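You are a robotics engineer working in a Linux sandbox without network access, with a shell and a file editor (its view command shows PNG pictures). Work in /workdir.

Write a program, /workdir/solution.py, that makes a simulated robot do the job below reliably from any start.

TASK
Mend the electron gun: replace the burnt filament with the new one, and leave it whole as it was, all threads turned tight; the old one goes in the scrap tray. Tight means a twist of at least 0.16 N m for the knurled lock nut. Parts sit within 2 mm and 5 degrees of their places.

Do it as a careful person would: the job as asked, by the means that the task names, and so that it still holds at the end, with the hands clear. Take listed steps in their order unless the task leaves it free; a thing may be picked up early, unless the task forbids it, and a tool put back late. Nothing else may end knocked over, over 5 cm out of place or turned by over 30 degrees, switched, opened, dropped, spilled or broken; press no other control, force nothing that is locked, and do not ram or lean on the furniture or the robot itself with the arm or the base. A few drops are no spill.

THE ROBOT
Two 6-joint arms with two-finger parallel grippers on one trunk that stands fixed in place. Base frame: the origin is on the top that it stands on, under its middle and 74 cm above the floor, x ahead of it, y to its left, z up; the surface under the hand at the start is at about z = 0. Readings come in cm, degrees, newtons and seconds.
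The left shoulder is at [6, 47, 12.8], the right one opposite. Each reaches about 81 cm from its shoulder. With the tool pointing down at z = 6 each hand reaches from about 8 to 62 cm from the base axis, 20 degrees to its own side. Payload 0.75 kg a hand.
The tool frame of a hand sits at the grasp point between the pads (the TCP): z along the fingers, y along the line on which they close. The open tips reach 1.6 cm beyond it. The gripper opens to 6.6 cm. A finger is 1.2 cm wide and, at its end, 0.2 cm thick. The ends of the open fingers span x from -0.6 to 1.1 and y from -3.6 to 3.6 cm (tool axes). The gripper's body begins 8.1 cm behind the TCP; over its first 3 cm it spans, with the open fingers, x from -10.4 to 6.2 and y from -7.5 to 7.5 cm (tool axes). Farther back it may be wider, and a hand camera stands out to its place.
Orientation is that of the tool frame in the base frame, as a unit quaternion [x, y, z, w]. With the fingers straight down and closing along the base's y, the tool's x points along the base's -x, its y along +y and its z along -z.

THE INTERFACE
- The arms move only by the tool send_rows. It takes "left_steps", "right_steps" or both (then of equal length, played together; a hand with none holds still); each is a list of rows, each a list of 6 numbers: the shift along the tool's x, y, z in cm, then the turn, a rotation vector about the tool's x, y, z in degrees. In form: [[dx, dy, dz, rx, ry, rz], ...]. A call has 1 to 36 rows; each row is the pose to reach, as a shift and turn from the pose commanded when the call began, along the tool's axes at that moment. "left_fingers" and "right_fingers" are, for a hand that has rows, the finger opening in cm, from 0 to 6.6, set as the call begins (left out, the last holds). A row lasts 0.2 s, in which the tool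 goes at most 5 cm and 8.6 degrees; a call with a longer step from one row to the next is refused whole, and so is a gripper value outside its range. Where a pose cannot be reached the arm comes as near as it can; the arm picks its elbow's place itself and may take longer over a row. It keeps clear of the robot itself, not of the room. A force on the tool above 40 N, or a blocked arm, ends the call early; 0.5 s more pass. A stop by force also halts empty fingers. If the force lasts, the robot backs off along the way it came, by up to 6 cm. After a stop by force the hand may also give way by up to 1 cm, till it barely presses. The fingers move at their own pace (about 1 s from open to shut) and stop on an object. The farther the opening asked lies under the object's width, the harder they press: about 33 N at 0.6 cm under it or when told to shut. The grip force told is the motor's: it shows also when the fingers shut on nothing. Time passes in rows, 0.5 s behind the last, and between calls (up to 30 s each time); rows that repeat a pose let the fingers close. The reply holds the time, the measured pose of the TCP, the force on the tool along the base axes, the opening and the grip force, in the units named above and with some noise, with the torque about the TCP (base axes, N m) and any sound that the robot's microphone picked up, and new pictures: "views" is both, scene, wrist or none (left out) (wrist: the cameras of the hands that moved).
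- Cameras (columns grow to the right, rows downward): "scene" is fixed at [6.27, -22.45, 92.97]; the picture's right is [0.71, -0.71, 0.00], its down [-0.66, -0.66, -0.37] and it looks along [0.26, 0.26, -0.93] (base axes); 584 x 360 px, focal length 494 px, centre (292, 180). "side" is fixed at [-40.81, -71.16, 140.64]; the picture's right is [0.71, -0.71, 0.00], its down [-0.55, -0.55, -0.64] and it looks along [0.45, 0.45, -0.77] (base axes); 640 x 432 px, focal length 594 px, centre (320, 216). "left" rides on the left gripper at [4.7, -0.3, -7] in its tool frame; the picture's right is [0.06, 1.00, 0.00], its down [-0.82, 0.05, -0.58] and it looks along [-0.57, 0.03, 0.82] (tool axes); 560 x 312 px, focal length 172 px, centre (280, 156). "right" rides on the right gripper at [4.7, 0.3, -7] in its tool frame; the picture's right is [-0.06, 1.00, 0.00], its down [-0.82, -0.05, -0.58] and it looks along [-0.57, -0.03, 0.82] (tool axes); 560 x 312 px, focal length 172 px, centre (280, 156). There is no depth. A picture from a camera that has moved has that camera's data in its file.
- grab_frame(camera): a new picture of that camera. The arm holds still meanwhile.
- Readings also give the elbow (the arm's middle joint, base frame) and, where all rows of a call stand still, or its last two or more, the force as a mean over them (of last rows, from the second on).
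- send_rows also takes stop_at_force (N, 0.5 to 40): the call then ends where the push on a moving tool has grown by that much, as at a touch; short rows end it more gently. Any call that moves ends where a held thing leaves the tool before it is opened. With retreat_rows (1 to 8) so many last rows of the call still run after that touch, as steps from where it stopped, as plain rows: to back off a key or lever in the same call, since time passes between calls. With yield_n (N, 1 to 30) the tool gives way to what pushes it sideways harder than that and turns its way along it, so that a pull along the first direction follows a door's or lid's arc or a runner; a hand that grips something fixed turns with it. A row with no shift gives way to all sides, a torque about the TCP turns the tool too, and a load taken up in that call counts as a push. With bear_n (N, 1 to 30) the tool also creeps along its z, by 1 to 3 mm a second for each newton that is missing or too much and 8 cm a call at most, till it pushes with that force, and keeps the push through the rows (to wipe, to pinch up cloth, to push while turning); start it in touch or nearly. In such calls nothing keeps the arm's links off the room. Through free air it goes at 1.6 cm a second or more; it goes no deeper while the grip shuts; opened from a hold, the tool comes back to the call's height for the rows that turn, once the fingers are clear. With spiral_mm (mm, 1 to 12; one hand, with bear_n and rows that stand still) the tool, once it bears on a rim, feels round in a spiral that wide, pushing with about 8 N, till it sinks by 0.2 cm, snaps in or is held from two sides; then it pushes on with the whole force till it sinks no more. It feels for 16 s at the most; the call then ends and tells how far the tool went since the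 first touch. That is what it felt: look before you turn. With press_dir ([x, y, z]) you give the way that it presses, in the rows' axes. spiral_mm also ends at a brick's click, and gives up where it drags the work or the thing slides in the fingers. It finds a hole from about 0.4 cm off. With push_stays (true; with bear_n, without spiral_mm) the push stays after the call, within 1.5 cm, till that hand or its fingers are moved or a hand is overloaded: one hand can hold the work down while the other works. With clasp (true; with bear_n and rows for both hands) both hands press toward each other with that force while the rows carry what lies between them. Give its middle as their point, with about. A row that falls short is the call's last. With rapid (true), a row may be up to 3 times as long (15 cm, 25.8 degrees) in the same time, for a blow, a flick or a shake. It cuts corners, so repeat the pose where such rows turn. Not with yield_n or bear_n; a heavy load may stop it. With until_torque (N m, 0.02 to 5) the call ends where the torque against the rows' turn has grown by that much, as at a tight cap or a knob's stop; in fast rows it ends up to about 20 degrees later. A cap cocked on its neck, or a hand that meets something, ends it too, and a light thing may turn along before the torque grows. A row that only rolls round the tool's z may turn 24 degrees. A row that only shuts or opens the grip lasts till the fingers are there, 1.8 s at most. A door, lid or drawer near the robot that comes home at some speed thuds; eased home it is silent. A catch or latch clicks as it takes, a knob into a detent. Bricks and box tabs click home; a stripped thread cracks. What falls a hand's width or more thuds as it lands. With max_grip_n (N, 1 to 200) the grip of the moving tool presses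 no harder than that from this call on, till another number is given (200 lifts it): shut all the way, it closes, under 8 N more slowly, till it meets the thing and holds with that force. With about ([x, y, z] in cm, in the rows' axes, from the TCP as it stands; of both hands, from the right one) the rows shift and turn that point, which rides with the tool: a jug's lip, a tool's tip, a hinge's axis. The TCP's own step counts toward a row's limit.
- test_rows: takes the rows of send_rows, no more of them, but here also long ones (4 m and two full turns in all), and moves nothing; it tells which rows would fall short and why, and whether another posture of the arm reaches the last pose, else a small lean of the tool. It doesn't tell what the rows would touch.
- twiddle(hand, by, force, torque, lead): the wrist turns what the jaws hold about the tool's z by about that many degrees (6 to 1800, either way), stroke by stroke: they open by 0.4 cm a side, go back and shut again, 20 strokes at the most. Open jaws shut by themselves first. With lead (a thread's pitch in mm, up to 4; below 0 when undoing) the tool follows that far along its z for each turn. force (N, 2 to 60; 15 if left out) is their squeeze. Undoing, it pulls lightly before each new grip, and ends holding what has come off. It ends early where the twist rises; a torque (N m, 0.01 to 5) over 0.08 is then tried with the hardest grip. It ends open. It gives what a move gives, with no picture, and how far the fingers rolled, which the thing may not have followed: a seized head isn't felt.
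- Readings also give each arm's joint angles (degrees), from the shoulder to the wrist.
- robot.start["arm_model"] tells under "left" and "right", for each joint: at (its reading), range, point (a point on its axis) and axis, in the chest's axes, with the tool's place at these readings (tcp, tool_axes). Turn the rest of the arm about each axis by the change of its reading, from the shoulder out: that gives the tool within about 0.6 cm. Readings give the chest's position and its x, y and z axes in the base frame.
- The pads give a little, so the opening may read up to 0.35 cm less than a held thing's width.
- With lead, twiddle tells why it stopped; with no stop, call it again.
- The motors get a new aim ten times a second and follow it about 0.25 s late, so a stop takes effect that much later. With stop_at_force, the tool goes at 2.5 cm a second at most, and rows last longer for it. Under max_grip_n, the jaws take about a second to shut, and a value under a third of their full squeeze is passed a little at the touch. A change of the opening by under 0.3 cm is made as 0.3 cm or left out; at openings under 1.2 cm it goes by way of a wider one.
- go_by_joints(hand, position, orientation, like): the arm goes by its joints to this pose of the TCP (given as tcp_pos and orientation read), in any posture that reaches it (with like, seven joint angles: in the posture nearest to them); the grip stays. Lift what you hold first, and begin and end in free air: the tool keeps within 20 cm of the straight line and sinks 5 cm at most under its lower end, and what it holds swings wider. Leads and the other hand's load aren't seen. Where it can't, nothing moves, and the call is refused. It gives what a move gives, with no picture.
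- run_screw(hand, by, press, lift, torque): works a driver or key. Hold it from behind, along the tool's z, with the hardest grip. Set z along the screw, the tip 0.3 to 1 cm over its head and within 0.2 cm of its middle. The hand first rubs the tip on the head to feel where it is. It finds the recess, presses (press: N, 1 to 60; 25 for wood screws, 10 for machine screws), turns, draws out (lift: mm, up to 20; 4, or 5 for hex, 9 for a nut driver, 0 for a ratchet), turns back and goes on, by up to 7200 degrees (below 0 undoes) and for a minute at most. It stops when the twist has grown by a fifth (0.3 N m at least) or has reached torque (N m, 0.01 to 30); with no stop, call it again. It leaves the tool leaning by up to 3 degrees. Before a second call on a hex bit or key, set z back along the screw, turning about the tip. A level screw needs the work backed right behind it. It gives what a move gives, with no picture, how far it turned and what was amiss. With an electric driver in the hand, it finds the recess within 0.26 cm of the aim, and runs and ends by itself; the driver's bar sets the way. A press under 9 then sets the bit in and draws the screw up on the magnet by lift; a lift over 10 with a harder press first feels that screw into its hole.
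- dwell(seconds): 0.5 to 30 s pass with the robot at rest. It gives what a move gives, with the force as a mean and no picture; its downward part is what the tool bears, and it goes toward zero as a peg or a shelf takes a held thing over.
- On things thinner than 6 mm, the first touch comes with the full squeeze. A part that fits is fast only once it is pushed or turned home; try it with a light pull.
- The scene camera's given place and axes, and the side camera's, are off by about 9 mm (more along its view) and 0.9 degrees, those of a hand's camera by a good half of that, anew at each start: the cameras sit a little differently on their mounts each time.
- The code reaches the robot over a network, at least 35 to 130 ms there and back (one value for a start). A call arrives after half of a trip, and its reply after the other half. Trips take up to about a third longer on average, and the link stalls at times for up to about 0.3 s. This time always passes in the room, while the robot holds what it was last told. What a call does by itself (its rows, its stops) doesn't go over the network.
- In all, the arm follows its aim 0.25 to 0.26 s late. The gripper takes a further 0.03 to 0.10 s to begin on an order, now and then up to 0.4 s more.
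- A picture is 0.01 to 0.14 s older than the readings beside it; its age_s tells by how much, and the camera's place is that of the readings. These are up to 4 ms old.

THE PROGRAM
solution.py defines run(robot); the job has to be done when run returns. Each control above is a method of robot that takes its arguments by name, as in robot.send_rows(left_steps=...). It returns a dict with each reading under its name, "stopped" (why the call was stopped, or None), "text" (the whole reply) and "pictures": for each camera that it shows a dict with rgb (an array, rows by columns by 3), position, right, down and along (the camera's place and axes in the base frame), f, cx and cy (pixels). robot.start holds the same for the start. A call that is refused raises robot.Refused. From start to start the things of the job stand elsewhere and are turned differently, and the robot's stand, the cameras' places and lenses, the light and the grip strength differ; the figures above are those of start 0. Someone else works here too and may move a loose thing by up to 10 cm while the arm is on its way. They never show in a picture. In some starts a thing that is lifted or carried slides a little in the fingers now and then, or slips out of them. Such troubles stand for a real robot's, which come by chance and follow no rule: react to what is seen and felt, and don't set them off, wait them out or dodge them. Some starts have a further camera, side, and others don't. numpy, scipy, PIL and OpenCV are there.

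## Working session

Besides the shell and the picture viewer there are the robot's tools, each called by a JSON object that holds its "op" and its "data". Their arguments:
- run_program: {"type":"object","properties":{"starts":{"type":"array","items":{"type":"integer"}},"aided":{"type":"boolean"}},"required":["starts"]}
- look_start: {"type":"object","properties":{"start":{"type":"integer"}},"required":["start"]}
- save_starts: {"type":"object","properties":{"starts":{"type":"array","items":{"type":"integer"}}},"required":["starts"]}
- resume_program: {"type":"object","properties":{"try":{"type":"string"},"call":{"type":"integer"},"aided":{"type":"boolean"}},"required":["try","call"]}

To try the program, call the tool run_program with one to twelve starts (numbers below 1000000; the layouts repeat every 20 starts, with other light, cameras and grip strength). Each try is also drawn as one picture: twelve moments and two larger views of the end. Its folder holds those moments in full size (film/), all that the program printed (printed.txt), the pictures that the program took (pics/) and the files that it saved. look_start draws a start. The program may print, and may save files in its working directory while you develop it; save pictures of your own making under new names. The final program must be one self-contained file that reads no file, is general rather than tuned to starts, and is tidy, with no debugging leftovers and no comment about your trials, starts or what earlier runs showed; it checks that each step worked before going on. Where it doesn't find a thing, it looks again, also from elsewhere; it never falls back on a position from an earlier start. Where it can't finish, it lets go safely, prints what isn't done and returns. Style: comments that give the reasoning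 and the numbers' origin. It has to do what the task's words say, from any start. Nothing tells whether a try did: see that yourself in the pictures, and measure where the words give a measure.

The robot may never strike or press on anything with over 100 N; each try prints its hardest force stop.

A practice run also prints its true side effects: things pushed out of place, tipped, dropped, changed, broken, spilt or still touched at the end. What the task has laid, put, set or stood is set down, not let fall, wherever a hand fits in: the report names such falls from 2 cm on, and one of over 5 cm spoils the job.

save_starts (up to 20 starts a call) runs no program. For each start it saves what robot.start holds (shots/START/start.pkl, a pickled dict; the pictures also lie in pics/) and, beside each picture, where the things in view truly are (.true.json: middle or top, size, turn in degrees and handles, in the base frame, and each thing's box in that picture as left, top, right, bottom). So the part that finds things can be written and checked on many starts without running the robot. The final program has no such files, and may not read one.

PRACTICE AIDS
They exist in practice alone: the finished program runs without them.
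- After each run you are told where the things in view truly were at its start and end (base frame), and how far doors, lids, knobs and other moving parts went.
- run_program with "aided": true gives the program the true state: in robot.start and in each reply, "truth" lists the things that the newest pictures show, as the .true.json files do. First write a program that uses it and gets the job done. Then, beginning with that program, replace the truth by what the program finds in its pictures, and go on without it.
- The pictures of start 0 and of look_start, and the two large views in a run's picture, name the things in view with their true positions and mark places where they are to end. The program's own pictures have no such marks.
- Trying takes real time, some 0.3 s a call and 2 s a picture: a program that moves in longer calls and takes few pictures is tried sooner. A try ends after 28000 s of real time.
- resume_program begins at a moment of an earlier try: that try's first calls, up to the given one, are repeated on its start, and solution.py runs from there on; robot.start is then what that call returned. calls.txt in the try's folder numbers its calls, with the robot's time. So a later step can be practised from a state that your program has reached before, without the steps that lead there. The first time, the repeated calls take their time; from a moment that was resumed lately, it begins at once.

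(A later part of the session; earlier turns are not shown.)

```bash
cd /workdir; cat dev/a_head.py dev/b_arm.py
```

```text
import itertools

import cv2
import numpy as np
from scipy import ndimage
from scipy.optimize import least_squares
from scipy.spatial.transform import Rotation

UP = np.array([0.0, 0.0, 1.0])
DOWN = np.diag([-1.0, 1.0, -1.0])   # tool axes with the fingers down, closing along y
TIP = 1.6                           # the fingertips reach this far beyond the TCP
OPEN = 6.6                          # the widest opening


class Trouble(Exception):
    """A step did not work."""


class Dropped(Trouble):
    """The held part left the fingers."""


def turn(rotvec):
    """Rotation matrix of a rotation vector in degrees."""
    return cv2.Rodrigues(np.radians(np.asarray(rotvec, float)))[0]


def angles(matrix):
    """Rotation vector, in degrees, of a rotation matrix."""
    return Rotation.from_matrix(matrix).as_rotvec(degrees=True)


def upright(yaw):
    """Tool axes with the fingers down and the hand camera looking towards `yaw`."""
    return turn(UP * yaw) @ DOWN


def heading(R):
    """The yaw of tool axes, as `upright` takes it."""
    return np.degrees(np.arctan2(-R[0, 1], R[1, 1]))


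def unit(v):
    return v / np.linalg.norm(v, axis=-1, keepdims=True)


def wrap(angle, period=360.0):
    return (angle + period / 2) % period - period / 2


def at(xy, z):
    return np.array([xy[0], xy[1], z], float)


# ------------------------------------------------------------------ the arms

class Arm:
    """One arm, steered in joint space so that friction and offsets can be made up for."""

    JOINTS = [0, 1, 3, 4, 5, 6]     # the third of the seven readings is a dummy
    # A joint trails its aim by this many degrees while it slides (friction over stiffness).
    SLACK = np.array([0.23, 0.58, 0.42, 0.15, 0.12, 0.25])
    # The joints' travel in an approach: well over their slack, and nearly straight down.
    STROKE = np.array([0.8, 1.2, 1.4, 0.8, -2.6, 1.2])

    def __init__(self, robot, side):
        self.robot, self.side = robot, side
        self.sign = 1 if side == "right" else -1
        model = robot.start["arm_model"][side]
        chest = at((0, 0), robot.start["chest position"][2])
        self.zero = np.array(model["at"])[self.JOINTS]
        self.limits = np.array(model["range"])[self.JOINTS]
        self.axes = unit(np.array(model["axis"])[self.JOINTS])
        self.points = np.array(model["point"])[self.JOINTS] + chest
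        self.home = np.array(model["tcp"]) + chest, Rotation.from_matrix(np.array(model["tool_axes"]).T).as_matrix()
        self.leftward = -np.sign(self.axes[5] @ self.home[1][:, 2])     # the last joint's sense, from above
        self.gripped = 0.0                      # the opening at which the fingers took what they hold
        self.offset = np.zeros(6)               # true joint angle minus its reading
        self.base = np.zeros(3)                 # how far the shoulder is from where it is told
        self.take(robot.start)
        self.aim = self.q.copy()                # the commanded pose, as joint angles
        self.bias = np.zeros(6)                 # aim minus angle at which a joint feels no pull
        self.trim = np.zeros(6)                 # what the last approaches fell short by
        picture = robot.start["pictures"][side]
        p, R = self.home
        self.mount = R.T @ (picture["position"] - p), R.T @ camera_axes(picture)
        self.mount_error = np.zeros(6)          # the camera's shift and turn, in tool axes

    def fk(self, q, jacobian=False):
        R, t, lines = np.eye(3), self.base, []
        for axis, point, angle in zip(self.axes, self.points, q - self.zero):
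            lines.append((R @ axis, R @ point + t))
            step = turn(axis * angle)
            t = t + R @ (point - step @ point)
            R = R @ step
        p = R @ self.home[0] + t
        if not jacobian:
            return p, R @ self.home[1]
        axes, points = np.array(lines).transpose(1, 0, 2)
        return p, R @ self.home[1], np.vstack([np.radians(np.cross(axes, p - points)).T, axes.T])

    def ik(self, p, R, q):
        """Joint angles near q that give the pose, or None."""
        q = np.array(q, float)
        for _ in range(40):
            here, axes, J = self.fk(q, True)
            miss = np.r_[p - here, angles(R @ axes.T)]
            if np.abs(miss).max() < 1e-3:
                return q
            step = np.linalg.solve(J.T @ J + 1e-6 * np.eye(6), J.T @ miss)
            q += step / max(1.0, np.abs(step).max() / 15)
        return None

    def take(self, reply):
        """Keep a reply's readings. The TCP is told more finely than the joints, so it sets q."""
        self.reply = reply
        q = np.array(reply[self.side + "_joint angles"])[self.JOINTS]
        p, R, J = self.fk(q, True)
        self.q = q + np.linalg.solve(J[:3].T @ J[:3] + 0.1 * np.eye(6),
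                                     J[:3].T @ (self.base + reply[self.side + "_tcp_pos"] - p))
        self.force = np.array(reply.get(self.side + "_mean force", reply[self.side + "_force"]))
        self.torque = np.array(reply[self.side + "_ft_torque"])
        self.width = reply[self.side + "_width"]

    @property
    def pose(self):
        """Where the tool truly is."""
        return self.fk(self.q + self.offset)

    @property
    def wound(self):
        """How far the wrist is turned to the left, as seen from above."""
        return self.leftward * self.q[5]

    def solve(self, p, R, seed=None):
        """Joint readings at which the tool truly has this pose, or None if out of reach."""
        q = self.ik(p, R, (self.q if seed is None else seed) + self.offset)
        if q is None:
            return None
        q = q - self.offset
        q[5] = wrap(q[5])
        # Below 22 degrees the elbow is nearly stretched and the rows start to fall short.
        if q[2] < 22 or (q < self.limits[:, 0] + 3).any() or (q > self.limits[:, 1] - 3).any():
            return None
        return q

    def reachable(self, p, R):
        """The place p, drawn in towards the shoulder as far as is needed to reach it at ease."""
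        inward = unit(at(self.points[1] - p, 0))
        for by in np.arange(0, 10, 0.5):
            q = self.solve(p + by * inward, R)
            if q is not None and q[2] > 27:
                return p + by * inward
        return p

    def send(self, aims, fingers=None, **options):
        """Play commanded joint angles as rows. False if a stop that the options ask for ended them."""
        for first in range(0, len(aims), 36):
            p0, R0 = self.fk(self.aim)
            batch = aims[first:first + 36]
            rows = [np.r_[R0.T @ (p - p0), angles(R0.T @ R)].tolist() for p, R in map(self.fk, batch)]
            call = {self.side + "_steps": rows, **options}
            if fingers is not None and first == 0:
                call[self.side + "_fingers"], self.gripped = float(min(fingers, OPEN)), 0.0
            try:
                self.take(self.robot.send_rows(**call))
            except self.robot.Refused as refusal:
                raise Trouble(f"a move of the {self.side} arm was refused: {refusal}") from None
            self.aim = np.array(batch[-1])
            why = self.reply["stopped"] or ("out of reach" if "out of reach" in self.reply["text"] else "")
            if why:
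                # After a stop the robot takes the measured pose as the commanded one.
                self.aim, self.bias, self.trim = self.q.copy(), np.zeros(6), np.zeros(6)
            if "left the tool" in why or self.width < self.gripped - 0.6:
                self.gripped = 0.0
                raise Dropped(f"the part left the {self.side} hand")
            if why and not options:
                raise Trouble(f"the {self.side} arm was stopped: {why}")
            if why:
                return False
        return True

    def track(self, path, fingers=None):
        """Lead the joints along a path: each aim runs ahead by the slack of the way it moves."""
        start, lead, aims = self.q, self.aim - self.q, []
        way = np.zeros(6)
        for k, q in enumerate(path):
            ahead = path[min(k + 2, len(path) - 1)] - (path[k - 1] if k else start)
            way = np.where(np.abs(ahead) > 0.05, np.sign(ahead), way)
            new = self.bias + way * self.SLACK
            if k == 0 and np.abs(new - lead).max() > 0.5:
                aims.append(start + lead + 0.8 * (new - lead))      # take up the slack first
            aims.append(q + new)
        self.send(aims + aims[-1:], fingers)
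        slid = np.abs(path[-1] - path[max(0, len(path) - 5)]) > 0.4
        self.bias += slid * 0.5 * np.clip(path[-1] - self.q, -0.5, 0.5)

    def line(self, p, R, step=2.5):
        """Joint path of a straight move that eases out, which makes its end repeatable."""
        goal, (p0, R0) = self.solve(p, R), self.pose
        if goal is None:
            raise Trouble(f"the {self.side} arm cannot reach {np.round(p, 1)}")
        # The roll is counted on the last joint, so that it goes the way that has room.
        roll = goal[5] - self.q[5]
        unrolled = self.fk(np.r_[goal[:5], self.q[5]] + self.offset)[1]
        swing = angles(unrolled @ R0.T)
        length = max(np.linalg.norm(p - p0) / step, (np.linalg.norm(swing) + abs(roll)) / 7)
        speeds = [0.5] + [1.0] * int(np.ceil(length - 2)) + [0.75, 0.5, 0.25, 0.08]
        path, q = [], self.q
        for share in np.cumsum(speeds) / np.sum(speeds):
            q = self.ik(p0 + share * (p - p0), turn(swing * share) @ R0, q + self.offset)
            if q is None or q[2] < 16:
                raise Trouble(f"the {self.side} arm cannot go straight to {np.round(p, 1)}")
            q = q - self.offset
            path.append(q + [0, 0, 0, 0, 0, share * roll])
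        return path

    def move(self, p, R=None, step=2.5, fingers=None):
        self.track(self.line(np.asarray(p, float), self.pose[1] if R is None else R, step), fingers)

    def sinking(self):
        """The turn of the shoulder alone that sinks the tool by 1 cm (and tips it by about a degree)."""
        return -np.eye(6)[1] / self.fk(self.q, True)[2][2, 1]

    def approach(self, p, R, above=0.0, within=0.04, tries=8):
        """Come to rest where the shoulder alone can sink the tool by `above` cm onto a pose.

        Small steps make the joints stick and slip by a millimetre, but the same eased stroke,
        in which every joint slides, ends alike to 0.3 mm. It starts about 2 cm higher, and is
        repeated with the miss taken off until that is small enough.
        """
        goal = self.solve(p, R)
        if goal is None:
            raise Trouble(f"the {self.side} arm cannot reach {np.round(p, 1)}")
        start = goal - above * self.sinking()
        slack = self.SLACK * np.sign(self.STROKE)
        for attempt in range(tries):
            back = self.line(*self.fk(start - self.STROKE + self.offset))
            aims = [q + self.bias - slack * min(1, (k + 1) / 2) for k, q in enumerate(back)]
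            aims += [start - self.STROKE * s ** 2 + self.bias + slack + self.trim
                     for s in np.r_[np.linspace(1, 0, 10), 0]]
            self.send(aims)
            self.trim += (0.8 if attempt == 0 else 0.5) * np.clip(start - self.q, -0.7, 0.7)
            miss = self.landing(p[2]) - p
            if np.linalg.norm(miss) < within and abs(self.q[1] - start[1]) < 0.3:
                break
        self.tries = attempt + 1  #D
        return miss

    def landing(self, z):
        """Where the shoulder alone would bring the TCP at the height z."""
        return self.fk(self.q + self.offset + self.sinking() * (self.pose[0][2] - z))[0]

    def roll(self, by, step, **options):
        """Turn the last joint alone, to the left as seen from above."""
        shares = np.linspace(0, 1, int(np.ceil(abs(by) / step)) + 1)[1:]
        return self.send([self.aim + np.eye(6)[5] * self.leftward * by * s for s in shares], **options)

    def shift(self, by, step=0.25):
        """Go on by a short way with the lead of the joints kept as it is."""
        p, R = self.fk(self.aim + self.offset)
        count = int(np.ceil(np.linalg.norm(by) / step)) + 1
        shares = 1 - np.linspace(1, 0, count + 1)[1:] ** 1.5
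        self.send([self.ik(p + s * np.asarray(by), R, self.aim + self.offset) - self.offset for s in shares])

    def lower(self, z, step=0.15):
        """Sink till the TCP is at z or something bears it. True if it is borne.

        Only the shoulder moves; friction holds the other joints, so the tool doesn't jitter
        sideways. In free air it sticks and slips. It is borne once it lags 3 mm (6 N) more than
        it did before any slip.
        """
        start, down, sent, lag, free = self.pose[0][2], self.sinking(), 0.0, 0.0, []
        aim = np.where(down != 0, self.aim, self.q + self.bias)
        self.send([aim] * 2)
        self.log = []  #D
        while self.pose[0][2] > z + 0.03:
            height, sent = self.pose[0][2], sent + step
            self.send([aim + down * (sent - step * share) for share in (0.4, 0, 0)])
            if height - self.pose[0][2] > 0.1:
                free.append(lag)
            lag = sent - (start - self.pose[0][2])
            self.log.append((self.pose[0][2], lag, self.force[2]))  #D
            if lag > 0.3 + min(max(free) if len(free) > 1 else 0.25, 0.35):
                return True
        return False

    def tug(self):
        """Pull upward, lightly. True if the held thing comes along.

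        A free tool lags up to 4 mm behind its aim; at 6 mm it pulls with some 15 N.
        """
        (p, R), start, aim = self.pose, self.q, self.aim
        way = self.ik(p + UP, R, start + self.offset) - self.offset - start
        lead = self.bias + np.sign(way) * self.SLACK * (np.abs(way) > 0.2)
        self.log = []  #D
        for by in np.arange(0.3, 1.0, 0.15):
            self.send([start + lead + way * (by - less) for less in (0.15, 0.05, 0, 0)])
            rise = self.pose[0][2] - p[2]
            self.log += [rise, self.force[2]]  #D
            if rise > 0.3 or by - rise > 0.55:
                break
        if rise < 0.2:
            self.send([aim] * 2)
        return rise >= 0.2

    def relax(self):
        """Take the lead off all joints, so that the hand neither pushes nor pulls."""
        self.send([self.q + self.bias] * 2)

    def fingers(self, opening):
        self.send([self.aim] * 2, fingers=opening)

    def shut(self, width):
        """Shut the fingers. True if they hold something of this width; the pads give by up to 0.35 cm."""
        self.fingers(0)
        self.gripped = self.width if -0.4 < self.width - width < 0.25 else 0.0
        return self.gripped > 0

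    def look(self):
        return HandView(self.robot.grab_frame(camera=self.side)["pictures"][self.side], self)
```

```bash
cd /workdir; cat dev/c_view.py dev/d_shape.py dev/e_parts.py
```

```text
# ------------------------------------------------------------------ pictures

def camera_axes(picture):
    return Rotation.from_matrix(np.array([picture[k] for k in ("right", "down", "along")]).T).as_matrix()


def behind(solids, points, eye):
    """Which points the cylinders (radius, from, to) about the z axis hide from the eye."""
    way, hidden = eye - points, np.zeros(len(points), bool)
    nearest = -(points[:, :2] * way[:, :2]).sum(1) / np.maximum((way[:, :2] ** 2).sum(1), 1e-9)
    for radius, low, high in solids:
        ends = np.sort((np.array([low, high]) - points[:, 2:]) / way[:, 2:], axis=1)
        start = np.maximum(ends[:, 0], 0.01)
        passing = points + np.clip(nearest, start, ends[:, 1])[:, None] * way
        hidden |= (ends[:, 1] > start) & (np.linalg.norm(passing[:, :2], axis=1) < radius + 0.01)
    return hidden


class View:
    """A picture with the place and axes of its camera."""

    def __init__(self, picture):
        rgb = np.asarray(picture["rgb"], np.float32)[..., :3]
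        # Most of the middle tones are the grey mat, so their median tells the colour cast.
        middle = rgb[np.abs(rgb.mean(2) - 90) < 58][::7]
        self.rgb = rgb / np.median(middle / middle.mean(1, keepdims=True), axis=0)
        self.smooth = cv2.GaussianBlur(self.rgb, (0, 0), 0.5)
        self.f = picture["f"]
        self.centre = np.array([picture["cx"], picture["cy"]]) - 0.5    # pixels count from their middles
        self.place, self.axes = np.array(picture["position"], float), camera_axes(picture)
        self.blocks = []        # (pose, solids) of what is known to stand in the way

    def project(self, points):
        local = (np.asarray(points) - self.place) @ self.axes
        return local[..., :2] / np.maximum(local[..., 2:], 1e-3) * self.f + self.centre

    def ray(self, pixels):
        flat = (np.asarray(pixels, float) - self.centre) / self.f
        return unit(np.concatenate([flat, np.ones(flat.shape[:-1] + (1,))], -1) @ self.axes.T)

    def on_level(self, pixels, z):
        """Where the pixels' rays meet the height z."""
        rays = self.ray(pixels)
        return self.place + rays * (z - self.place[2]) / np.minimum(rays[..., 2:], -1e-3)

    def scale(self, point):
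        """Pixels to the centimetre at a point."""
        return self.f / ((np.asarray(point) - self.place) @ self.axes[:, 2])

    def inside(self, pixels, margin=0):
        height, width = self.rgb.shape[:2]
        return ((pixels >= margin) & (pixels <= np.array([width, height]) - 1 - margin)).all(-1)

    def sample(self, pixels, image=None):
        """The picture's values between its pixels; `pixels` is a table of (column, row)."""
        return cv2.remap(self.smooth if image is None else image, np.asarray(pixels, np.float32), None,
                         cv2.INTER_LINEAR, borderMode=cv2.BORDER_REPLICATE)

    def shows(self, points):
        shows = self.inside(self.project(points), 3) & ((points - self.place) @ self.axes[:, 2] > 1)
        for pose, solids in self.blocks:
            shows &= ~behind(solids, (points - pose.p) @ pose.R, (self.place - pose.p) @ pose.R)
        return shows


class HandView(View):
    """A hand camera's picture; its place follows the arm's calibration."""

    def __init__(self, picture, arm):
        super().__init__(picture)
        self.arm = arm
        # The picture tells the hand's turn most finely. Its place is the TCP's reading, as for moves.
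        self.q = arm.ik(arm.fk(arm.q)[0], self.axes @ arm.mount[1].T, arm.q)
        self.width = arm.width
        self.update()

    def update(self):
        arm = self.arm
        self.tcp, self.tool = arm.fk(self.q + arm.offset)
        self.place = self.tcp + self.tool @ (arm.mount[0] + arm.mount_error[:3])
        self.axes = self.tool @ turn(arm.mount_error[3:]) @ arm.mount[1]

    def shows(self, points):
        """Also leaves out what lies behind the fingers, judged where a ray passes their tips."""
        eye, local = (self.place - self.tcp) @ self.tool, (points - self.tcp) @ self.tool
        share = np.minimum(1, (TIP + 0.2 - eye[2]) / np.maximum(local[..., 2:] - eye[2], 1e-3))
        x, y, _ = np.moveaxis(eye + share * (local - eye), -1, 0)
        y = np.abs(y) - self.width / 2
        return super().shows(points) & ((y < -0.08) | (x > 0.9 + 0.15 * y))


def patches(mask, least=4):
    """The pixels (column, row) of each connected patch of a mask."""
    labels, _ = ndimage.label(mask)
    for k, box in enumerate(ndimage.find_objects(labels)):
        rows, columns = np.nonzero(labels[box] == k + 1)
        if len(rows) >= least:
            yield np.c_[columns + box[1].start, rows + box[0].start]


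def colour_mask(view, name):
    """The pixels of a colour. The ratios leave room for the cameras' casts."""
    r, g, b = view.smooth.transpose(2, 0, 1)
    mat, glare = np.percentile(view.smooth.mean(2), 45), (r > 225) & (r > 1.2 * b)
    return {"red": (r > 60) & (r > 1.55 * g) & (r > 1.5 * b) & (g < 1.35 * b + 10),
            "copper": (r > 90) & (r > 1.15 * g) & (g > 1.12 * b) & (r > 1.45 * b) | glare,
            "brass": (r > 70) & (g > 0.6 * r) & (g < 1.15 * r) & (b < 0.68 * g),
            "brown": (r > 1.1 * mat) & (r > 1.1 * b) & (r < 1.5 * b) & (r > g) & (g > b),
            "bright": (np.minimum(r, b) > min(1.45 * mat + 25, 190))}[name]


def bright_spots(view):
    """Middles and areas of the small bright patches that have an even, dark ground all round."""
    grey = view.rgb.min(2).astype(np.float32)
    ground = cv2.morphologyEx(cv2.GaussianBlur(grey, (0, 0), 1), cv2.MORPH_OPEN, np.ones((27, 27)))
    found = []
    for pixels in patches(grey > 1.35 * ground + 30, 10):
        low, high = pixels.min(0) - 4, pixels.max(0) + 5
        if len(pixels) > 600 or not view.inside(np.array([low, high])).all():
            continue
        window = grey[low[1]:high[1], low[0]:high[0]]
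        core = np.zeros(window.shape, bool)
        core[tuple((pixels - low).T[::-1])] = True
        near = ndimage.binary_dilation(core, iterations=2)
        ring = window[ndimage.binary_dilation(near) & ~near]
        dark, bright = np.median(ring), np.median(window[core])
        if np.abs(np.percentile(ring, [4, 96]) - dark).max() > 0.3 * (bright - dark):
            continue
        share = np.clip((window - dark) / (bright - dark) / 0.6 - 0.2, 0, 1) * near
        found.append([*(low + ndimage.center_of_mass(share)[::-1]), share.sum()])
    return np.array(found).reshape(-1, 3)



# ------------------------------------------------------------------ fitting turned parts to pictures

def circle(count):
    angle = (np.arange(count) + 0.5) * 2 * np.pi / count
    return np.c_[np.cos(angle), np.sin(angle), np.zeros(count)]


class Fit:
    """A part's pose: the middle of its underside and its axes, and how well the pictures agree.

    The swell is the number of pixels by which glare makes the part seem larger.
    """

    def __init__(self, p, R=np.eye(3), swell=0.0, support=0.0):
        self.p, self.R, self.swell, self.support = np.array(p, float), R, swell, support

    @property
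    def tilt(self):
        return np.degrees(np.arccos(np.clip(self.R[2, 2], -1, 1)))

    @property
    def yaw(self):
        return np.degrees(np.arctan2(self.R[1, 0], self.R[0, 0]))

    def place(self, points):
        return self.p + np.asarray(points) @ self.R.T

    def moved(self, change, frame=np.eye(3)):
        return Fit(self.p + frame @ change[:3], turn(frame @ change[3:6]) @ self.R, self.swell + change[6])

    def within(self, p, R):
        """This pose as seen from the frame (p, R)."""
        return Fit((self.p - p) @ R, R.T @ self.R, self.swell, self.support)

    def carried(self, p, R):
        """This pose, given in the frame (p, R), as seen from the base."""
        return Fit(p + R @ self.p, R @ self.R, self.swell, self.support)


def best(fits):
    return max(fits, key=lambda fit: fit.support)


class Shape:
    """What shows of a turned part.

    solids: the cylinders (radius, from, to) that hide things.
    rims: its edges (radius, height) or (radius, height, x); a hole has a radius below zero.
    wires: dark strokes (from, to) that stand out against the first solid's top.
    """

    def __init__(self, solids, rims, wires=()):
        self.solids = solids
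        points, along = [], []
        for radius, height, *x in rims:
            ring = circle(int(26 * abs(radius)) + 10)
            points.append(abs(radius) * ring + [sum(x), 0, height])
            along.append(np.sign(radius) * np.cross(UP, ring))
        count = sum(map(len, points))
        for start, end in np.array(wires, float):
            points.append(np.linspace(start, end, 11)[1:-1])
            along.append(np.tile(unit(end - start), (9, 1)))
        self.points, self.along = np.vstack(points), np.vstack(along)
        self.wire = np.arange(len(self.points)) >= count

    def hidden(self, eye):
        points, way = self.points, eye - self.points
        radius, _, top = self.solids[0]
        ground = points + (top - points[:, 2:]) / way[:, 2:] * way
        faint = (np.linalg.norm(ground[:, :2], axis=1) > radius - 0.15) | (eye[2] < top)
        return behind(self.solids, points, eye) | self.wire & faint

    def outline(self, view, fit):
        """Which points show, their pixels and the outward normals of their edges."""
        points = fit.place(self.points)
        which = np.flatnonzero(view.shows(points) & ~self.hidden((view.place - fit.p) @ fit.R))
        pixels = view.project(points[which])
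        along = view.project(points[which] + 0.01 * self.along[which] @ fit.R.T) - pixels
        return which, pixels, unit(along[:, ::-1] * [-1, 1] + 1e-9)

    def fit(self, views, start, spread, frame=np.eye(3), guess=None, reaches=(4, 3, 2, 1.5, 1.5)):
        """Draw the outline onto the nearest edges in the pictures, beginning at `guess`.

        `spread` tells how far the pose may be from `start` along and about the axes of `frame`,
        and how much it may swell.
        """
        spread, change, support = np.maximum(spread, 1e-3), np.zeros(7), 0.0
        if guess is not None:
            change[:6] = np.r_[(guess.p - start.p) @ frame, angles(guess.R @ start.R.T) @ frame]
        for reach in reaches:
            fit, found = start.moved(change, frame), []
            nudged = [start.moved(change + 0.01 * step, frame) for step in np.eye(7)[:6]]
            for view in views:
                which, pixels, normals = self.outline(view, fit)
                if len(which) < 8:
                    continue
                rim = ~self.wire[which]
                slopes = [((view.project(n.place(self.points[which])) - pixels) * normals).sum(1) / 0.01
                          for n in nudged]
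                miss, sure = find_edges(view, pixels + fit.swell * normals * rim[:, None], normals, reach, rim)
                found.append(np.c_[np.array(slopes).T, rim, miss, sure])
            if not found:
                break
            found = np.vstack(found)
            rows, miss, sure, step = found[:, :7], found[:, 7], found[:, 8], np.zeros(7)
            for _ in range(4):
                # Neighbouring points err alike, so each counts as if it were off by 0.6 pixels.
                weighted = rows.T * sure / (1 + ((miss - rows @ step) / (0.3 * reach)) ** 2) ** 2 / 0.6 ** 2
                step = np.linalg.solve(weighted @ rows + np.diag(spread ** -2.0),
                                       weighted @ miss - change / spread ** 2)
            change += step
            support = np.mean((np.abs(miss - rows @ step) < 0.6) * sure)
        fit = start.moved(change, frame)
        fit.support = support
        return fit

    def slide(self, view, start, reach):
        """The pose within `reach` cm, at the same height, whose rims lie best on edges."""
        which, pixels, normals = self.outline(view, start)
        rim = ~self.wire[which]
        if rim.sum() < 8:
            return start
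        middle = start.place(self.points[which]).mean(0)
        count = int(reach * view.scale(middle) / 1.2) + 1
        shifts = 1.2 * (np.indices((2 * count + 1,) * 2).reshape(2, -1).T[:, None] - count)
        outer, inner = (view.sample(shifts + pixels[rim] + side * normals[rim]) for side in (1, -1))
        slope = np.linalg.norm(outer - inner, axis=2)
        shift = shifts[np.argmax((slope / (slope + 40)).mean(1)), 0]
        return Fit(start.p + view.on_level(view.project(middle) + shift, middle[2]) - middle, start.R, start.swell)

    def spin(self, views, start):
        """Turn the pose about its axis till the wires lie on the darkest strokes."""
        spins = np.arange(-90, 90, 3)
        shifts = 0.7 * (np.indices((5, 5)).reshape(2, -1).T[:, None] - 2)
        score = np.zeros(len(spins))
        for view in views:
            dark = cv2.morphologyEx(view.smooth.mean(2), cv2.MORPH_BLACKHAT, np.ones((5, 5)))
            for k, spin in enumerate(spins):
                which, pixels, _ = self.outline(view, Fit(start.p, start.R @ turn(UP * spin)))
                if self.wire[which].any():
                    score[k] += np.sqrt(view.sample(shifts + pixels[self.wire[which]], dark)).sum(1).max()
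        return Fit(start.p, start.R @ turn(UP * spins[np.argmax(score)]), start.swell)


def find_edges(view, pixels, normals, reach, rim):
    """How far along each normal the nearest edge (or dark stroke, if not `rim`) lies, and how sure it is."""
    steps = np.arange(-np.ceil(reach * 4) - 8, np.ceil(reach * 4) + 9) / 4
    profile = view.sample(pixels[:, None] + steps[:, None] * normals[:, None])
    grey = profile.mean(2)
    response = np.where(rim[:, None], np.linalg.norm(profile[:, 9:-5] - profile[:, 5:-9], axis=2),
                        2 * (np.minimum(grey[:, :-14], grey[:, 14:]) - grey[:, 7:-7]))
    steps, inner = steps[8:-8], response[:, 1:-1]
    peaks = inner * ((inner >= response[:, :-2]) & (inner >= response[:, 2:]))
    chosen = np.argmax(peaks / (1 + (steps / reach) ** 2), axis=1)
    height = peaks[np.arange(len(chosen)), chosen]
    # The middle of a peak's upper part is steadier than its very top.
    share = (np.maximum(inner - 0.6 * height[:, None], 0) + 1e-9) * (np.abs(steps - steps[chosen, None]) < 1.1)
    return (share * steps).sum(1) / share.sum(1), np.clip((height - 4) / 10, 0, 1)


# ------------------------------------------------------------------ the parts of the gun

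class Part(Shape):
    """A loose part. Heights are those of its underside, in cm.

    width: across the wall that the fingers take; grip: the TCP's height over the underside;
    seat: where it sits on the gun; mouth: where it first meets what guides it there;
    foot: how far its pins reach below it.
    """

    def __init__(self, name, colour, width, grip, seat, mouth, solids, rims, wires=(), foot=0.0):
        super().__init__(solids, rims, wires)
        self.plain = Shape(solids, rims)
        self.name, self.colour, self.width, self.grip = name, colour, width, grip
        self.seat, self.mouth, self.foot = seat, mouth, foot
        self.radius, _, self.face = solids[0]
        self.height = self.points[:, 2].max()

    def grip_point(self, fit):
        """Where the TCP of an upright hand goes to take the part."""
        return fit.place(UP * self.face / 2) + UP * (self.grip - self.face / 2)


POST_TOP = 7.22
PIN, PIN_X = 0.8, 0.5       # the filament's pins: their length and their distance from its axis
FALLEN = np.degrees(np.arctan2(PIN, 1.21))     # its tilt when it lies on both pins and its rim
WIRES = [((x, 0, 0.8), (x, 0, 1.4)) for x in (PIN_X, -PIN_X)] + [((x, 0, 1.4), (0, 0, 2.17)) for x in (PIN_X, -PIN_X)]
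DISC = dict(width=2.6, grip=1.75, seat=POST_TOP, mouth=POST_TOP + PIN, solids=[(1.29, 0, 0.8)],
            rims=[(1.29, 0.8), (1.29, 0)], wires=WIRES, foot=PIN)

DUST_CAP = Part("dust cap", "red", 4.7, 1.9, 8.22, 9.4, [(2.36, 0, 1.97)], [(2.36, 1.97), (2.36, 0.03)])
NUT = Part("lock nut", "brass", 5.4, 1.9, 6.42, 8.0, [(2.7, 0, 1.77)], [(2.7, 1.77), (-2.03, 1.77), (2.7, 0.05)])
GRID_CAP = Part("grid cap", "bright", 4.0, 2.4, POST_TOP, 8.95, [(2.0, 0, 2.03), (2.22, 0, 0.42)],
                [(2.0, 2.03), (2.22, 0.42), (-0.08, 2.43)])
# The copper spacer rides on the collar and is as wide, so the fingers take both at once.
COLLAR = Part("centring collar", "copper", 3.4, 1.9, POST_TOP, 8.05, [(1.68, 0, 1.68)],
              [(1.68, 1.68), (-1.22, 1.68), (1.68, 0)])
OLD = Part("burnt filament", "brown", **DISC)
NEW = Part("new filament", "bright", **DISC)
POST = Shape([(2.17, -2, 0)], [(2.17, 0), (-0.235, 0, PIN_X), (-0.235, 0, -PIN_X)])
```

```bash
cd /workdir; cat dev/f_calib.py dev/g_room.py dev/k_run.py dev/y_dbg.py dev/log.py dev/replay.py dev/mont.py
```

```text
# ------------------------------------------------------------------ the gun as a calibration target

SCREWS = np.array([[-3.8, -5.2], [-3.8, 5.2], [3.8, 5.2], [3.8, -5.2]])   # on the gun's plate
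SCREW_Z, SCREW_RADIUS = 1.2, 0.48
CAP_TOP = 10.32


class Survey:
    """Fits the gun's place, the joints' offsets and the cameras' mounts to the plate's screws."""

    # Spread of an arm's unknowns: six joint offsets (degrees), the mount's shift (cm) and turn,
    # and the shoulder's shift.
    SPREAD = np.array([2.0] * 6 + [0.4] * 3 + [0.5] * 3 + [0.5] * 3)

    def __init__(self, xy):
        self.xy, self.yaw = np.array(xy[:2], float), 0.0
        self.sights = []        # (view, which screws, their pixels)
        self.caps = []          # (view, pixel of the middle of the dust cap's upper rim)
        self.cap = np.zeros(2)  # how far the cap sits off the gun's axis
        self.touches = []       # (arm, joint readings) with the fingertips on the cap

    def screws(self):
        return at(self.xy, 0) + np.c_[SCREWS, [SCREW_Z] * 4] @ turn(UP * self.yaw).T

    def candidates(self, view):
        """The bright spots that are as large as a screw's head, and where they lie."""
        spots = bright_spots(view)
        points = view.on_level(spots[:, :2], SCREW_Z)
        slant = np.abs(view.ray(spots[:, :2])[:, 2]) / (view.ray(spots[:, :2]) @ view.axes[:, 2])
        size = np.sqrt(spots[:, 2] / np.pi / slant) / view.scale(points) / SCREW_RADIUS
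        good = (size > 0.75) & (size < 1.45) & (np.linalg.norm(points[:, :2] - self.xy, axis=1) < 13)
        return spots[good, :2], points[good, :2]

    def recognise(self, view):
        """Match the screws in a picture whose camera may still be 2 cm and 6 degrees off."""
        pixels, points = self.candidates(view)
        first, match = not self.sights, None
        for count in (4, 3):
            for spots in itertools.permutations(range(len(points)), count):
                for which in itertools.combinations(range(4), count):
                    seen, model = points[list(spots)] @ [1, 1j], SCREWS[list(which)] @ [1, 1j]
                    a, b = seen - seen.mean(), model - model.mean()
                    spin = np.vdot(b, a) / np.vdot(b, b)
                    middle = seen.mean() - spin * model.mean()
                    yaw = np.angle(spin, deg=True)
                    # The plate looks the same after half a turn: keep to one of the two.
                    if abs(wrap(yaw - self.yaw)) > (90 if first else 15) or not 0.8 < abs(spin) < 1.25:
                        continue
                    off, miss = abs(middle - self.xy @ [1, 1j]), np.abs(a - spin * b).max()
                    cost = miss + 0.05 * off + 0.3 * (4 - count)
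                    if miss < 0.55 and off < 4.5 and (match is None or cost < match[0]):
                        match = cost, np.array(which), pixels[list(spots)], middle, yaw
        if match is None:
            return False
        _, which, pixels, middle, yaw = match
        if first:
            self.xy, self.yaw = np.array([middle.real, middle.imag]), yaw
        self.sights.append((view, which, pixels))
        return True

    def match(self, view, gate):
        """Take the screws that lie within `gate` cm of where they are expected."""
        pixels, points = self.candidates(view)
        if len(points) == 0:
            return False
        apart = np.linalg.norm(self.screws()[:, None, :2] - points, axis=2)
        which = np.flatnonzero(apart.min(1) < gate)
        if len(which):
            self.sights.append((view, which, pixels[apart.argmin(1)[which]]))
        return len(which) > 0

    def match_cap(self, view):
        """The cap stands at the height of the work, so it pins the fit down where that matters."""
        start = Fit(at(self.xy + self.cap, DUST_CAP.seat))
        if view.shows(start.place(DUST_CAP.points)).mean() > 0.6:
            fit = DUST_CAP.fit([view], start, [0.5, 0.5, 0.1, 0, 0, 0, 0.3], guess=DUST_CAP.slide(view, start, 0.6))
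            if fit.support > 0.5:
                self.caps.append((view, view.project(fit.place(UP * DUST_CAP.face))))

    def fit(self):
        """Solve for all unknowns; returns each screw sighting's miss in pixels."""
        arms = list(dict.fromkeys(view.arm for view, _, _ in self.sights))
        views = set(sight[0] for sight in self.sights + self.caps)

        def misses(x):
            self.xy, self.yaw, self.cap = x[:2].copy(), x[2], x[3:5].copy()
            for arm, own in zip(arms, x[5:].reshape(-1, 15)):
                arm.offset, arm.mount_error, arm.base = np.split(own.copy(), [6, 12])
            for view in views:
                view.update()
            screws, cap = self.screws(), at(self.xy + self.cap, DUST_CAP.seat + DUST_CAP.face)
            out = [(view.project(screws[which]) - pixels).ravel() / 0.2 for view, which, pixels in self.sights]
            out += [(view.project(cap) - pixel) / 0.2 for view, pixel in self.caps]
            for arm, q in self.touches:
                p, R = arm.fk(q + arm.offset)
                out.append([(p[2] + TIP * R[2, 2] - CAP_TOP) / 0.02])
            return np.concatenate(out + [self.cap / 0.08, (x[5:].reshape(-1, 15) / self.SPREAD).ravel()])

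        x = np.concatenate([self.xy, [self.yaw], self.cap] + [np.r_[a.offset, a.mount_error, a.base] for a in arms])
        x = least_squares(misses, x, loss="soft_l1", f_scale=2.0, max_nfev=25, ftol=1e-4).x
        count = sum(len(which) for _, which, _ in self.sights)
        return 0.2 * np.linalg.norm(misses(x)[:2 * count].reshape(-1, 2), axis=1)


def find_dust_cap(view):
    """The red cap: a red patch of its size with dark mat round it, unlike those on the leaflet."""
    grey, found = view.rgb.min(2).astype(np.float32), []
    for pixels in patches(ndimage.binary_opening(colour_mask(view, "red")), 25):
        point = view.on_level(pixels.mean(0), CAP_TOP - 0.6)
        radius = np.sqrt(len(pixels) / np.pi) / view.scale(point)
        if not 1.7 < radius < 3.3 or np.linalg.norm(point[:2]) > 60:
            continue
        ring = view.project(at(point, 0) + 9.5 * circle(48))
        paper = np.mean(view.sample(ring[None], grey)) / view.rgb[pixels[:, 1], pixels[:, 0], 0].mean()
        found.append((paper, *point[:2]))
    return np.array(min(found)[1:]) if found else None



# ------------------------------------------------------------------ the bench

PLATE_TOP, TRAY_FLOOR, TRAY_RIM = 1.0, 0.4, 2.6
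GUN_RADIUS = 2.9        # of the ribbed insulator


class Room:
    """Where a hand has room: clear of the gun, of the camera's pole and of the leaflet."""

    CORNER = np.array([-20, -60])   # of a map with cells of 1 cm

    def __init__(self, scene, gun):
        self.gun = gun
        # The parts that lie on the gun, or may, with the heights that they reach.
        self.stack = {part: part.seat + part.height for part in (OLD, COLLAR, GRID_CAP, NUT, DUST_CAP)}
        # The scene camera errs by up to 2 cm; the gun, whose place is known by now, tells by how much.
        seen = find_dust_cap(scene)
        self.scene_error = at(seen - gun, 0) if seen is not None and self.from_gun(seen) < 5 else np.zeros(3)
        scene.place = scene.place - self.scene_error
        # Paper is what is bright and over 9 cm wide, with its prints (under 200 cm2). So is the bare table.
        paper = cv2.dilate(colour_mask(scene, "bright").astype(np.uint8), np.ones((3, 3)))
        for pixels in patches(paper == 0, 1):
            paper[pixels[:, 1], pixels[:, 0]] = len(pixels) < 200 * scene.scale(at(gun, 0)) ** 2
        cells = np.dstack([*np.indices((110, 120)), np.zeros((110, 120))]) + at(self.CORNER, 0)
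        paper = cv2.morphologyEx(scene.sample(scene.project(cells), paper), cv2.MORPH_OPEN, np.ones((9, 9))) > 0
        self.to_paper = ndimage.distance_transform_edt(~paper) - ndimage.distance_transform_edt(paper)

    @property
    def top(self):
        return max([POST_TOP, *self.stack.values()]) + 0.1

    def from_paper(self, points):
        cells = (np.atleast_2d(points)[:, :2] - self.CORNER).T
        return ndimage.map_coordinates(self.to_paper, cells, order=1, mode="nearest")

    def from_gun(self, points):
        return np.linalg.norm(np.asarray(points)[..., :2] - self.gun, axis=-1)

    def crowding(self, p, R, opening):
        """By how much the hand comes nearer than 1 cm to anything tall (sum of squares)."""
        # The fingers are wedges; the body's outline is rounded off at its corners.
        hand = [(x * (0.6 + 0.12 * h), y * (opening / 2 + 0.2 + 0.37 * h), TIP - h)
                for h in (0, 2, 4, 6) for x in (-1, 1) for y in (-1, 1)]
        hand += [(5.5, y, -6) for y in (-1.5, 1.5)]     # the camera
        hand += [(x, side * y, -8.1) for x, y in ((6.2, 3), (2.5, 7.5), (-4, 7.5), (-10.4, 4)) for side in (-1, 0, 1)]
        points = p + np.array(hand) @ R.T
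        z = points[:, 2]
        gaps = [np.maximum(self.from_gun(points) - GUN_RADIUS, z - self.top + 0.5),
                np.linalg.norm(points[:, :2], axis=1) - np.where(z < 4, 5.5, 2.0),
                self.from_paper(points) + 0.3 * z]      # the leaflet leans back by 20 degrees
        return np.sum(np.maximum(1 - np.array(gaps), 0) ** 2)

    def hides(self, xy, eye):
        """The share of a small part at xy that the gun hides from a camera."""
        points = at(xy - self.gun, 1.5) + 1.3 * circle(8)
        return behind([(GUN_RADIUS, 0, self.top)], points, eye - at(self.gun, 0)).mean()

    def sightings(self, view, part):
        """The places where a patch of the part's colour and size shows, the likeliest first."""
        z, found = part.foot + part.face, []
        mask = colour_mask(view, part.colour)
        if part.colour in ("bright", "brown"):
            mask = ndimage.binary_opening(ndimage.binary_closing(mask), iterations=2)
        for pixels in patches(mask, 15):
            points = view.on_level(pixels, z)[:, :2].astype(np.float32)
            xy, radius = cv2.minEnclosingCircle(points)
            size, roundness = radius / part.radius, cv2.contourArea(cv2.convexHull(points)) / (np.pi * radius ** 2)
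            if (0.65 < size < 1.6 and roundness > 0.45 and self.from_paper(xy)[0] > 0
                    and self.from_gun(xy) > GUN_RADIUS + 0.5 and 7 < np.linalg.norm(xy) < 60):
                found.append((abs(np.log(size / 1.05)) + 1 - roundness, xy))
        return [np.array(xy) for _, xy in sorted(found)]


def clutter(views, points):
    """The share of the points at which no picture shows bare mat (of those that show at all)."""
    shown, bare = np.zeros((2, len(points)), bool)
    for view in views:
        high, low = view.smooth.max(2), view.smooth.min(2)
        thing = (colour_mask(view, "bright") | (high - low > 0.25 * high + 12)).astype(np.uint8)
        shows = view.shows(points)
        shown |= shows
        bare |= shows & (view.sample(view.project(points)[None], thing)[0] == 0)
    return np.sum(shown & ~bare) / max(shown.sum(), 1)


def find_tray(view):
    """The middle of the yellow tray (12 by 8.5 cm), or of as much of it as shows."""
    found = []
    for pixels in patches(ndimage.binary_closing(colour_mask(view, "brass"), iterations=2), 150):
        xy, sides, _ = cv2.minAreaRect(view.on_level(pixels, TRAY_RIM - 0.5)[:, :2].astype(np.float32))
        misfit = abs(max(sides) - 12) + abs(min(sides) - 8.5)
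        if misfit < 7 and max(sides) > 7.5 and np.linalg.norm(xy) < 65:
            found.append((misfit, *xy))
    return np.array(min(found)[1:]) if found else None


def locate(part, views, xy, floors, reach, leans=()):
    """The part's pose within `reach` cm of xy, on one of the floors.

    A white disc's outline hardly tells its tilt, so the poses in which it can rest come first:
    upright, leaning on its rim by one of the `leans` or, for a filament, fallen onto its rim.
    Any other has to fit clearly better.
    """
    rests = [(np.eye(3), part.foot)]
    for lean in [FALLEN] if part.foot else leans:
        fallen = turn([lean, 0, 0])
        rests += [(turn(UP * yaw) @ fallen, part.radius * fallen[2, 1]) for yaw in range(0, 360, 30)]
    fits = []
    for floor, (R, height) in itertools.product(floors, rests):
        start = Fit(at(xy - part.face * R[:2, 2], floor + height), R)
        upright, slid = start.tilt < 1, part.slide(views[-1], start, reach)
        for fit in (slid, start) if upright else (slid,):
            fit = part.plain.fit(views, fit, [0.5, 0.5, 0.2, 0, 0, 15, 0.3])
            if part.foot:
                fit = part.spin(views, fit) if upright else fit
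                fit = part.fit(views, fit, [0.2, 0.2, 0.1, 0, 0, 10, 0.2])
            fits.append(fit)
    fits.sort(key=lambda fit: -fit.support)
    free = best(part.fit(views, fit, [0.5, 0.5, 0.5, 12, 12, 10, 0.2]) for fit in fits[:4])
    locate.log = [(round(f.tilt), float(round(f.support, 2))) for f in fits[:4] + [free]]  #D
    return free if free.support > fits[0].support + 0.15 else fits[0]


def has_colour(part, views, fit):
    """Glare can wash a colour out, so a very good fit will do instead; only the two filaments are shaped alike."""
    ring = fit.place(circle(24) * 0.85 * part.radius + UP * part.face)
    shares = [view.sample(view.project(ring)[None], colour_mask(view, part.colour).astype(np.uint8)).mean()
              for view in views]
    return max(shares) > 0.4 or fit.support > 0.75 and not part.foot


def run(robot):
    robot = Logged(robot)  #D
    job = Job(robot)
    # The gun comes apart from the top down, and goes together in the reverse order.
    steps = [("measure the gun's place", job.calibrate)]
    steps += [(f"take off the {part.name}", job.remove, part) for part in (DUST_CAP, NUT, GRID_CAP, COLLAR)]
    steps += [("put the burnt filament in the scrap tray", job.discard)]
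    steps += [(f"fit the {part.name}", job.mount, part) for part in UNDER]
    for count, (_, step, *arguments) in enumerate(steps):
        try:
            note('==', steps[count][0])  #D
            job.persist(step, *arguments)
        except Trouble as trouble:
            job.withdraw(trouble)
            print(f"Stopped, as {trouble}. Not done: {'; '.join(name for name, *_ in steps[count:])}.")
            return
    job.withdraw(None)
    robot.grab_frame(camera='scene')  #D
    print("The gun is mended.")

ROBOT=[None]; _old_init=Job.__init__
def _init(s,robot): ROBOT[0]=robot; ROBOT.append(s); _old_init(s,robot)
Job.__init__=_init
def _f(a):
    if isinstance(a,(float,np.floating)): return '%.2f'%a
    if isinstance(a,np.ndarray): return '['+' '.join('%.2f'%v for v in a.ravel())+']'
    return str(a)
_NF=open('notes.txt','w')
def note(*a):
    print('%d:'%ROBOT[0].n,*map(_f,a),file=_NF,flush=True)
    if a[0]=='calib':
        j=ROBOT[1]; pickle.dump(dict(xy=j.survey.xy,yaw=j.survey.yaw,arms={A.side:(A.offset,A.mount_error,A.base) for A in(j.left,j.right)}),open('state.pkl','wb'))
def trail(arm,z): return ' '.join('%.2f/%.2f/%.1f'%(a-z,b,c) for a,b,c in arm.log)
def tag(t): ROBOT[0].tag=t
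def T(job,part):
    out=['%s %s y%s t%s;'%(t['name'].split()[-1],t['centre'],t.get('yaw'),t.get('tilt')) for t in ROBOT[0].truth.values() if t['name'].split()[-1] in('cap','nut','collar','spacer','filament') and abs(t['centre'][2])>4]
    if out: note('  T',*out)

def _snap():
    if len(ROBOT)<2 or not hasattr(ROBOT[1],'resting'): return None
    j=ROBOT[1]; d={k:v for k,v in j.__dict__.items() if k not in('robot','survey')}
    import io; b=io.BytesIO(); P=pickle.Pickler(b)
    def pid(o):
        if isinstance(o,Part): return ('part',o.name)
        if isinstance(o,Logged): return ('robot',)
        if isinstance(o,(Arm,Room,Fit)): return None
    names={id(v):k for k,v in globals().items() if isinstance(v,Shape)}
    def enc(o):
        if id(o) in names: return ('$g',names[id(o)])
        if isinstance(o,Arm): return ('$a',o.side)
        if isinstance(o,Fit): return ('$f',o.__dict__)
        if isinstance(o,Room): return ('$r',{k:(v.astype('f2') if k=='to_paper' else enc(v)) for k,v in o.__dict__.items()})
        if isinstance(o,dict): return ('$d',[(enc(k),enc(v)) for k,v in o.items()])
        if isinstance(o,(list,set,tuple)): return ('$'+type(o).__name__,[enc(v) for v in o])
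        return ('$',o)
    return dict(job=enc(d),arms={A.side:{k:v for k,v in A.__dict__.items() if k not in('robot','reply')} for A in(j.left,j.right)},sv=j.survey and (j.survey.xy,j.survey.yaw))
Logged.snap=staticmethod(_snap)
def resume(robot,run,n,root=None):
    snaps=load_log(f'/workdir/runs/{run}/snap.pkl'); st=[s for k,s in snaps if k==n][0]
    now=robot.start; robot.start=pickle.load(open(f'/workdir/runs/{root or run}/log.pkl','rb'))[2]
    j=Job(robot); robot.n=n
    for A in (j.left,j.right): A.__dict__.update(st['arms'][A.side])
    def dec(o):
        t,v=o
        if t=='$g': return globals()[v]
        if t=='$a': return getattr(j,v)
        if t=='$f': f=Fit.__new__(Fit); f.__dict__.update(v); return f
        if t=='$r': r=Room.__new__(Room); r.__dict__.update({k:(x.astype(float) if k=='to_paper' else dec(x)) for k,x in v.items()}); return r
        if t=='$d': return {dec(k):dec(x) for k,x in v}
        if t=='$': return v
        return dict(list=list,set=set,tuple=tuple)[t[1:]](dec(x) for x in v)
    j.__dict__.update(dec(st['job'])); j.survey=Survey(st['sv'][0]); j.survey.yaw=st['sv'][1]
    return j

def capoff(view,nut):
    n,c=(P.fit([view],Fit(at(nut.p,P.seat)),[0.3,0.3,0.05,0,0,0,0.3]).within(view.tcp,view.tool).p for P in (NUT,GRID_CAP))
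    return 10*(c-n)[:2]
import pickle, time as _time
class Logged:
    def __init__(s, robot):
        s._r=robot; s.start=robot.start; s.Refused=robot.Refused; s.f=open('log.pkl','wb'); s.g=open('snap.pkl','wb'); s.n=0; s.tag=''; s.truth={}
        pickle.dump(('start',{},robot.start,''),s.f); s.f.flush()
    def __getattr__(s,name):
        fn=getattr(s._r,name)
        def call(**kw):
            pickle.dump((s.n,s.snap()),s.g); s.g.flush()
            rep=fn(**kw); s.n+=1
            if name=='grab_frame': s.truth={t['name']:t for t in rep.get('truth',[])}
            pickle.dump((name,kw,rep,s.tag),s.f); s.f.flush()
            return rep
        return call
def load_log(path):
    out=[]
    with open(path,'rb') as f:
        while True:
            try: out.append(pickle.load(f))
            except EOFError: return out
import sys,glob,types; sys.path.insert(0,'/workdir/dev')
from log import *
def load_solution(extra=''):
    m=types.ModuleType('sol'); src=''.join(open(f).read() for f in sorted(glob.glob('/workdir/dev/[a-k]_*.py')))
    exec(compile(src+extra,'sol','exec'),m.__dict__); m.np.set_printoptions(suppress=True,linewidth=200,precision=2); return m
class Fake:
    def __init__(s,start): s.start=start
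def views_of(S,run,pat='',root=None,cal=None):
    import re
    log=load_log(f'/workdir/runs/{run}/log.pkl'); st=pickle.load(open(f'/workdir/runs/{cal or run}/state.pkl','rb'))
    start=pickle.load(open('/workdir/runs/'+(root or st.get('root',run))+'/log.pkl','rb'))[2]
    arms={s:S.Arm(Fake(start),s) for s in('left','right')}
    if 'offset' in st: arms['right'].offset=st['offset']; arms['right'].mount_error=st['mount_error']
    for s,(o,m,*b) in st.get('arms',{}).items(): arms[s].offset=o; arms[s].mount_error=m; arms[s].base=b[0] if b else arms[s].base
    out=[]
    for n,kw,rep,t in log:
        for a in arms.values():
            if a.side+'_tcp_pos' in rep and a.side+'_joint angles' in rep: a.take(rep)
        if n=='grab_frame' and kw['camera'] in arms and re.search(pat,t):
            v=S.HandView(rep['pictures'][kw['camera']],arms[kw['camera']]); v.tag=t; v.truth=rep.get('truth'); out.append(v)
    return out
def draw(S,v,items,half=65,k=4,centre=None):
    import cv2,numpy as np
    c=(v.project(items[0][1].p+S.UP) if centre is None else np.array(centre)).round().astype(int)
    M=np.array([[k,0,-k*(c[0]-half)],[0,k,-k*(c[1]-half)]],float)
    im=cv2.warpAffine(np.clip(v.rgb,0,255).astype("u1"),M,(2*half*k,2*half*k),flags=cv2.INTER_CUBIC)
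    for (shape,fit),col in zip(items,[(0,255,0),(255,0,255),(0,128,255),(255,255,0)]*9):
        P=shape.outline(v,fit)[1] if hasattr(shape,'outline') else v.project(fit.place(shape))
        for p in P: cv2.circle(im,tuple((((p-c+half)*k)*16).round().astype(int).tolist()),14,col,-1,cv2.LINE_AA,4)
    return im
import sys,glob
from PIL import Image, ImageDraw
def mont(files,out,cols=3,scale=1,crop=None,rot=0,labels=None):
    ims=[]
    for k,f in enumerate(files):
        i=Image.open(f).convert('RGB') if isinstance(f,str) else Image.fromarray(f)
        if crop: i=i.crop(crop)
        if rot: i=i.rotate(rot,expand=True)
        if scale!=1: i=i.resize((int(i.width*scale),int(i.height*scale)),Image.BICUBIC)
        ImageDraw.Draw(i).text((2,2),labels[k] if labels else (f.split('/')[-1] if isinstance(f,str) else str(k)),fill=(0,255,0))
        ims.append(i)
    w=max(i.width for i in ims);h=max(i.height for i in ims)
    W=Image.new('RGB',(w*min(cols,len(ims)),h*((len(ims)+cols-1)//cols)))
    for j,i in enumerate(ims): W.paste(i,((j%cols)*w,(j//cols)*h))
    W.save(out)
def plot(series,out='/tmp/m.png',w=1200,h=130,names=None):
    import numpy as np
    W=Image.new('RGB',(w,h*len(series)),'white'); d=ImageDraw.Draw(W)
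    for k,s in enumerate(series):
        s=np.array(s,float); s=s[:,None] if s.ndim==1 else s; lo,hi=np.nanmin(s),np.nanmax(s)+1e-9
        for c,col in zip(s.T,('blue','red','green','orange','black','purple')):
            pts=[(40+i*(w-50)/max(1,len(c)-1),k*h+8+(hi-v)/(hi-lo)*(h-16)) for i,v in enumerate(c)]
            d.line(pts,fill=col)
            for x,y in pts: d.ellipse((x-1.5,y-1.5,x+1.5,y+1.5),fill=col)
        d.text((0,k*h+2),'%.2f'%hi,fill='black'); d.text((0,k*h+h-14),'%.2f'%lo,fill='black'); d.line((0,k*h,w,k*h),fill='grey')
        if names: d.text((0,k*h+h/2),names[k],fill='black')
    W.save(out)
```

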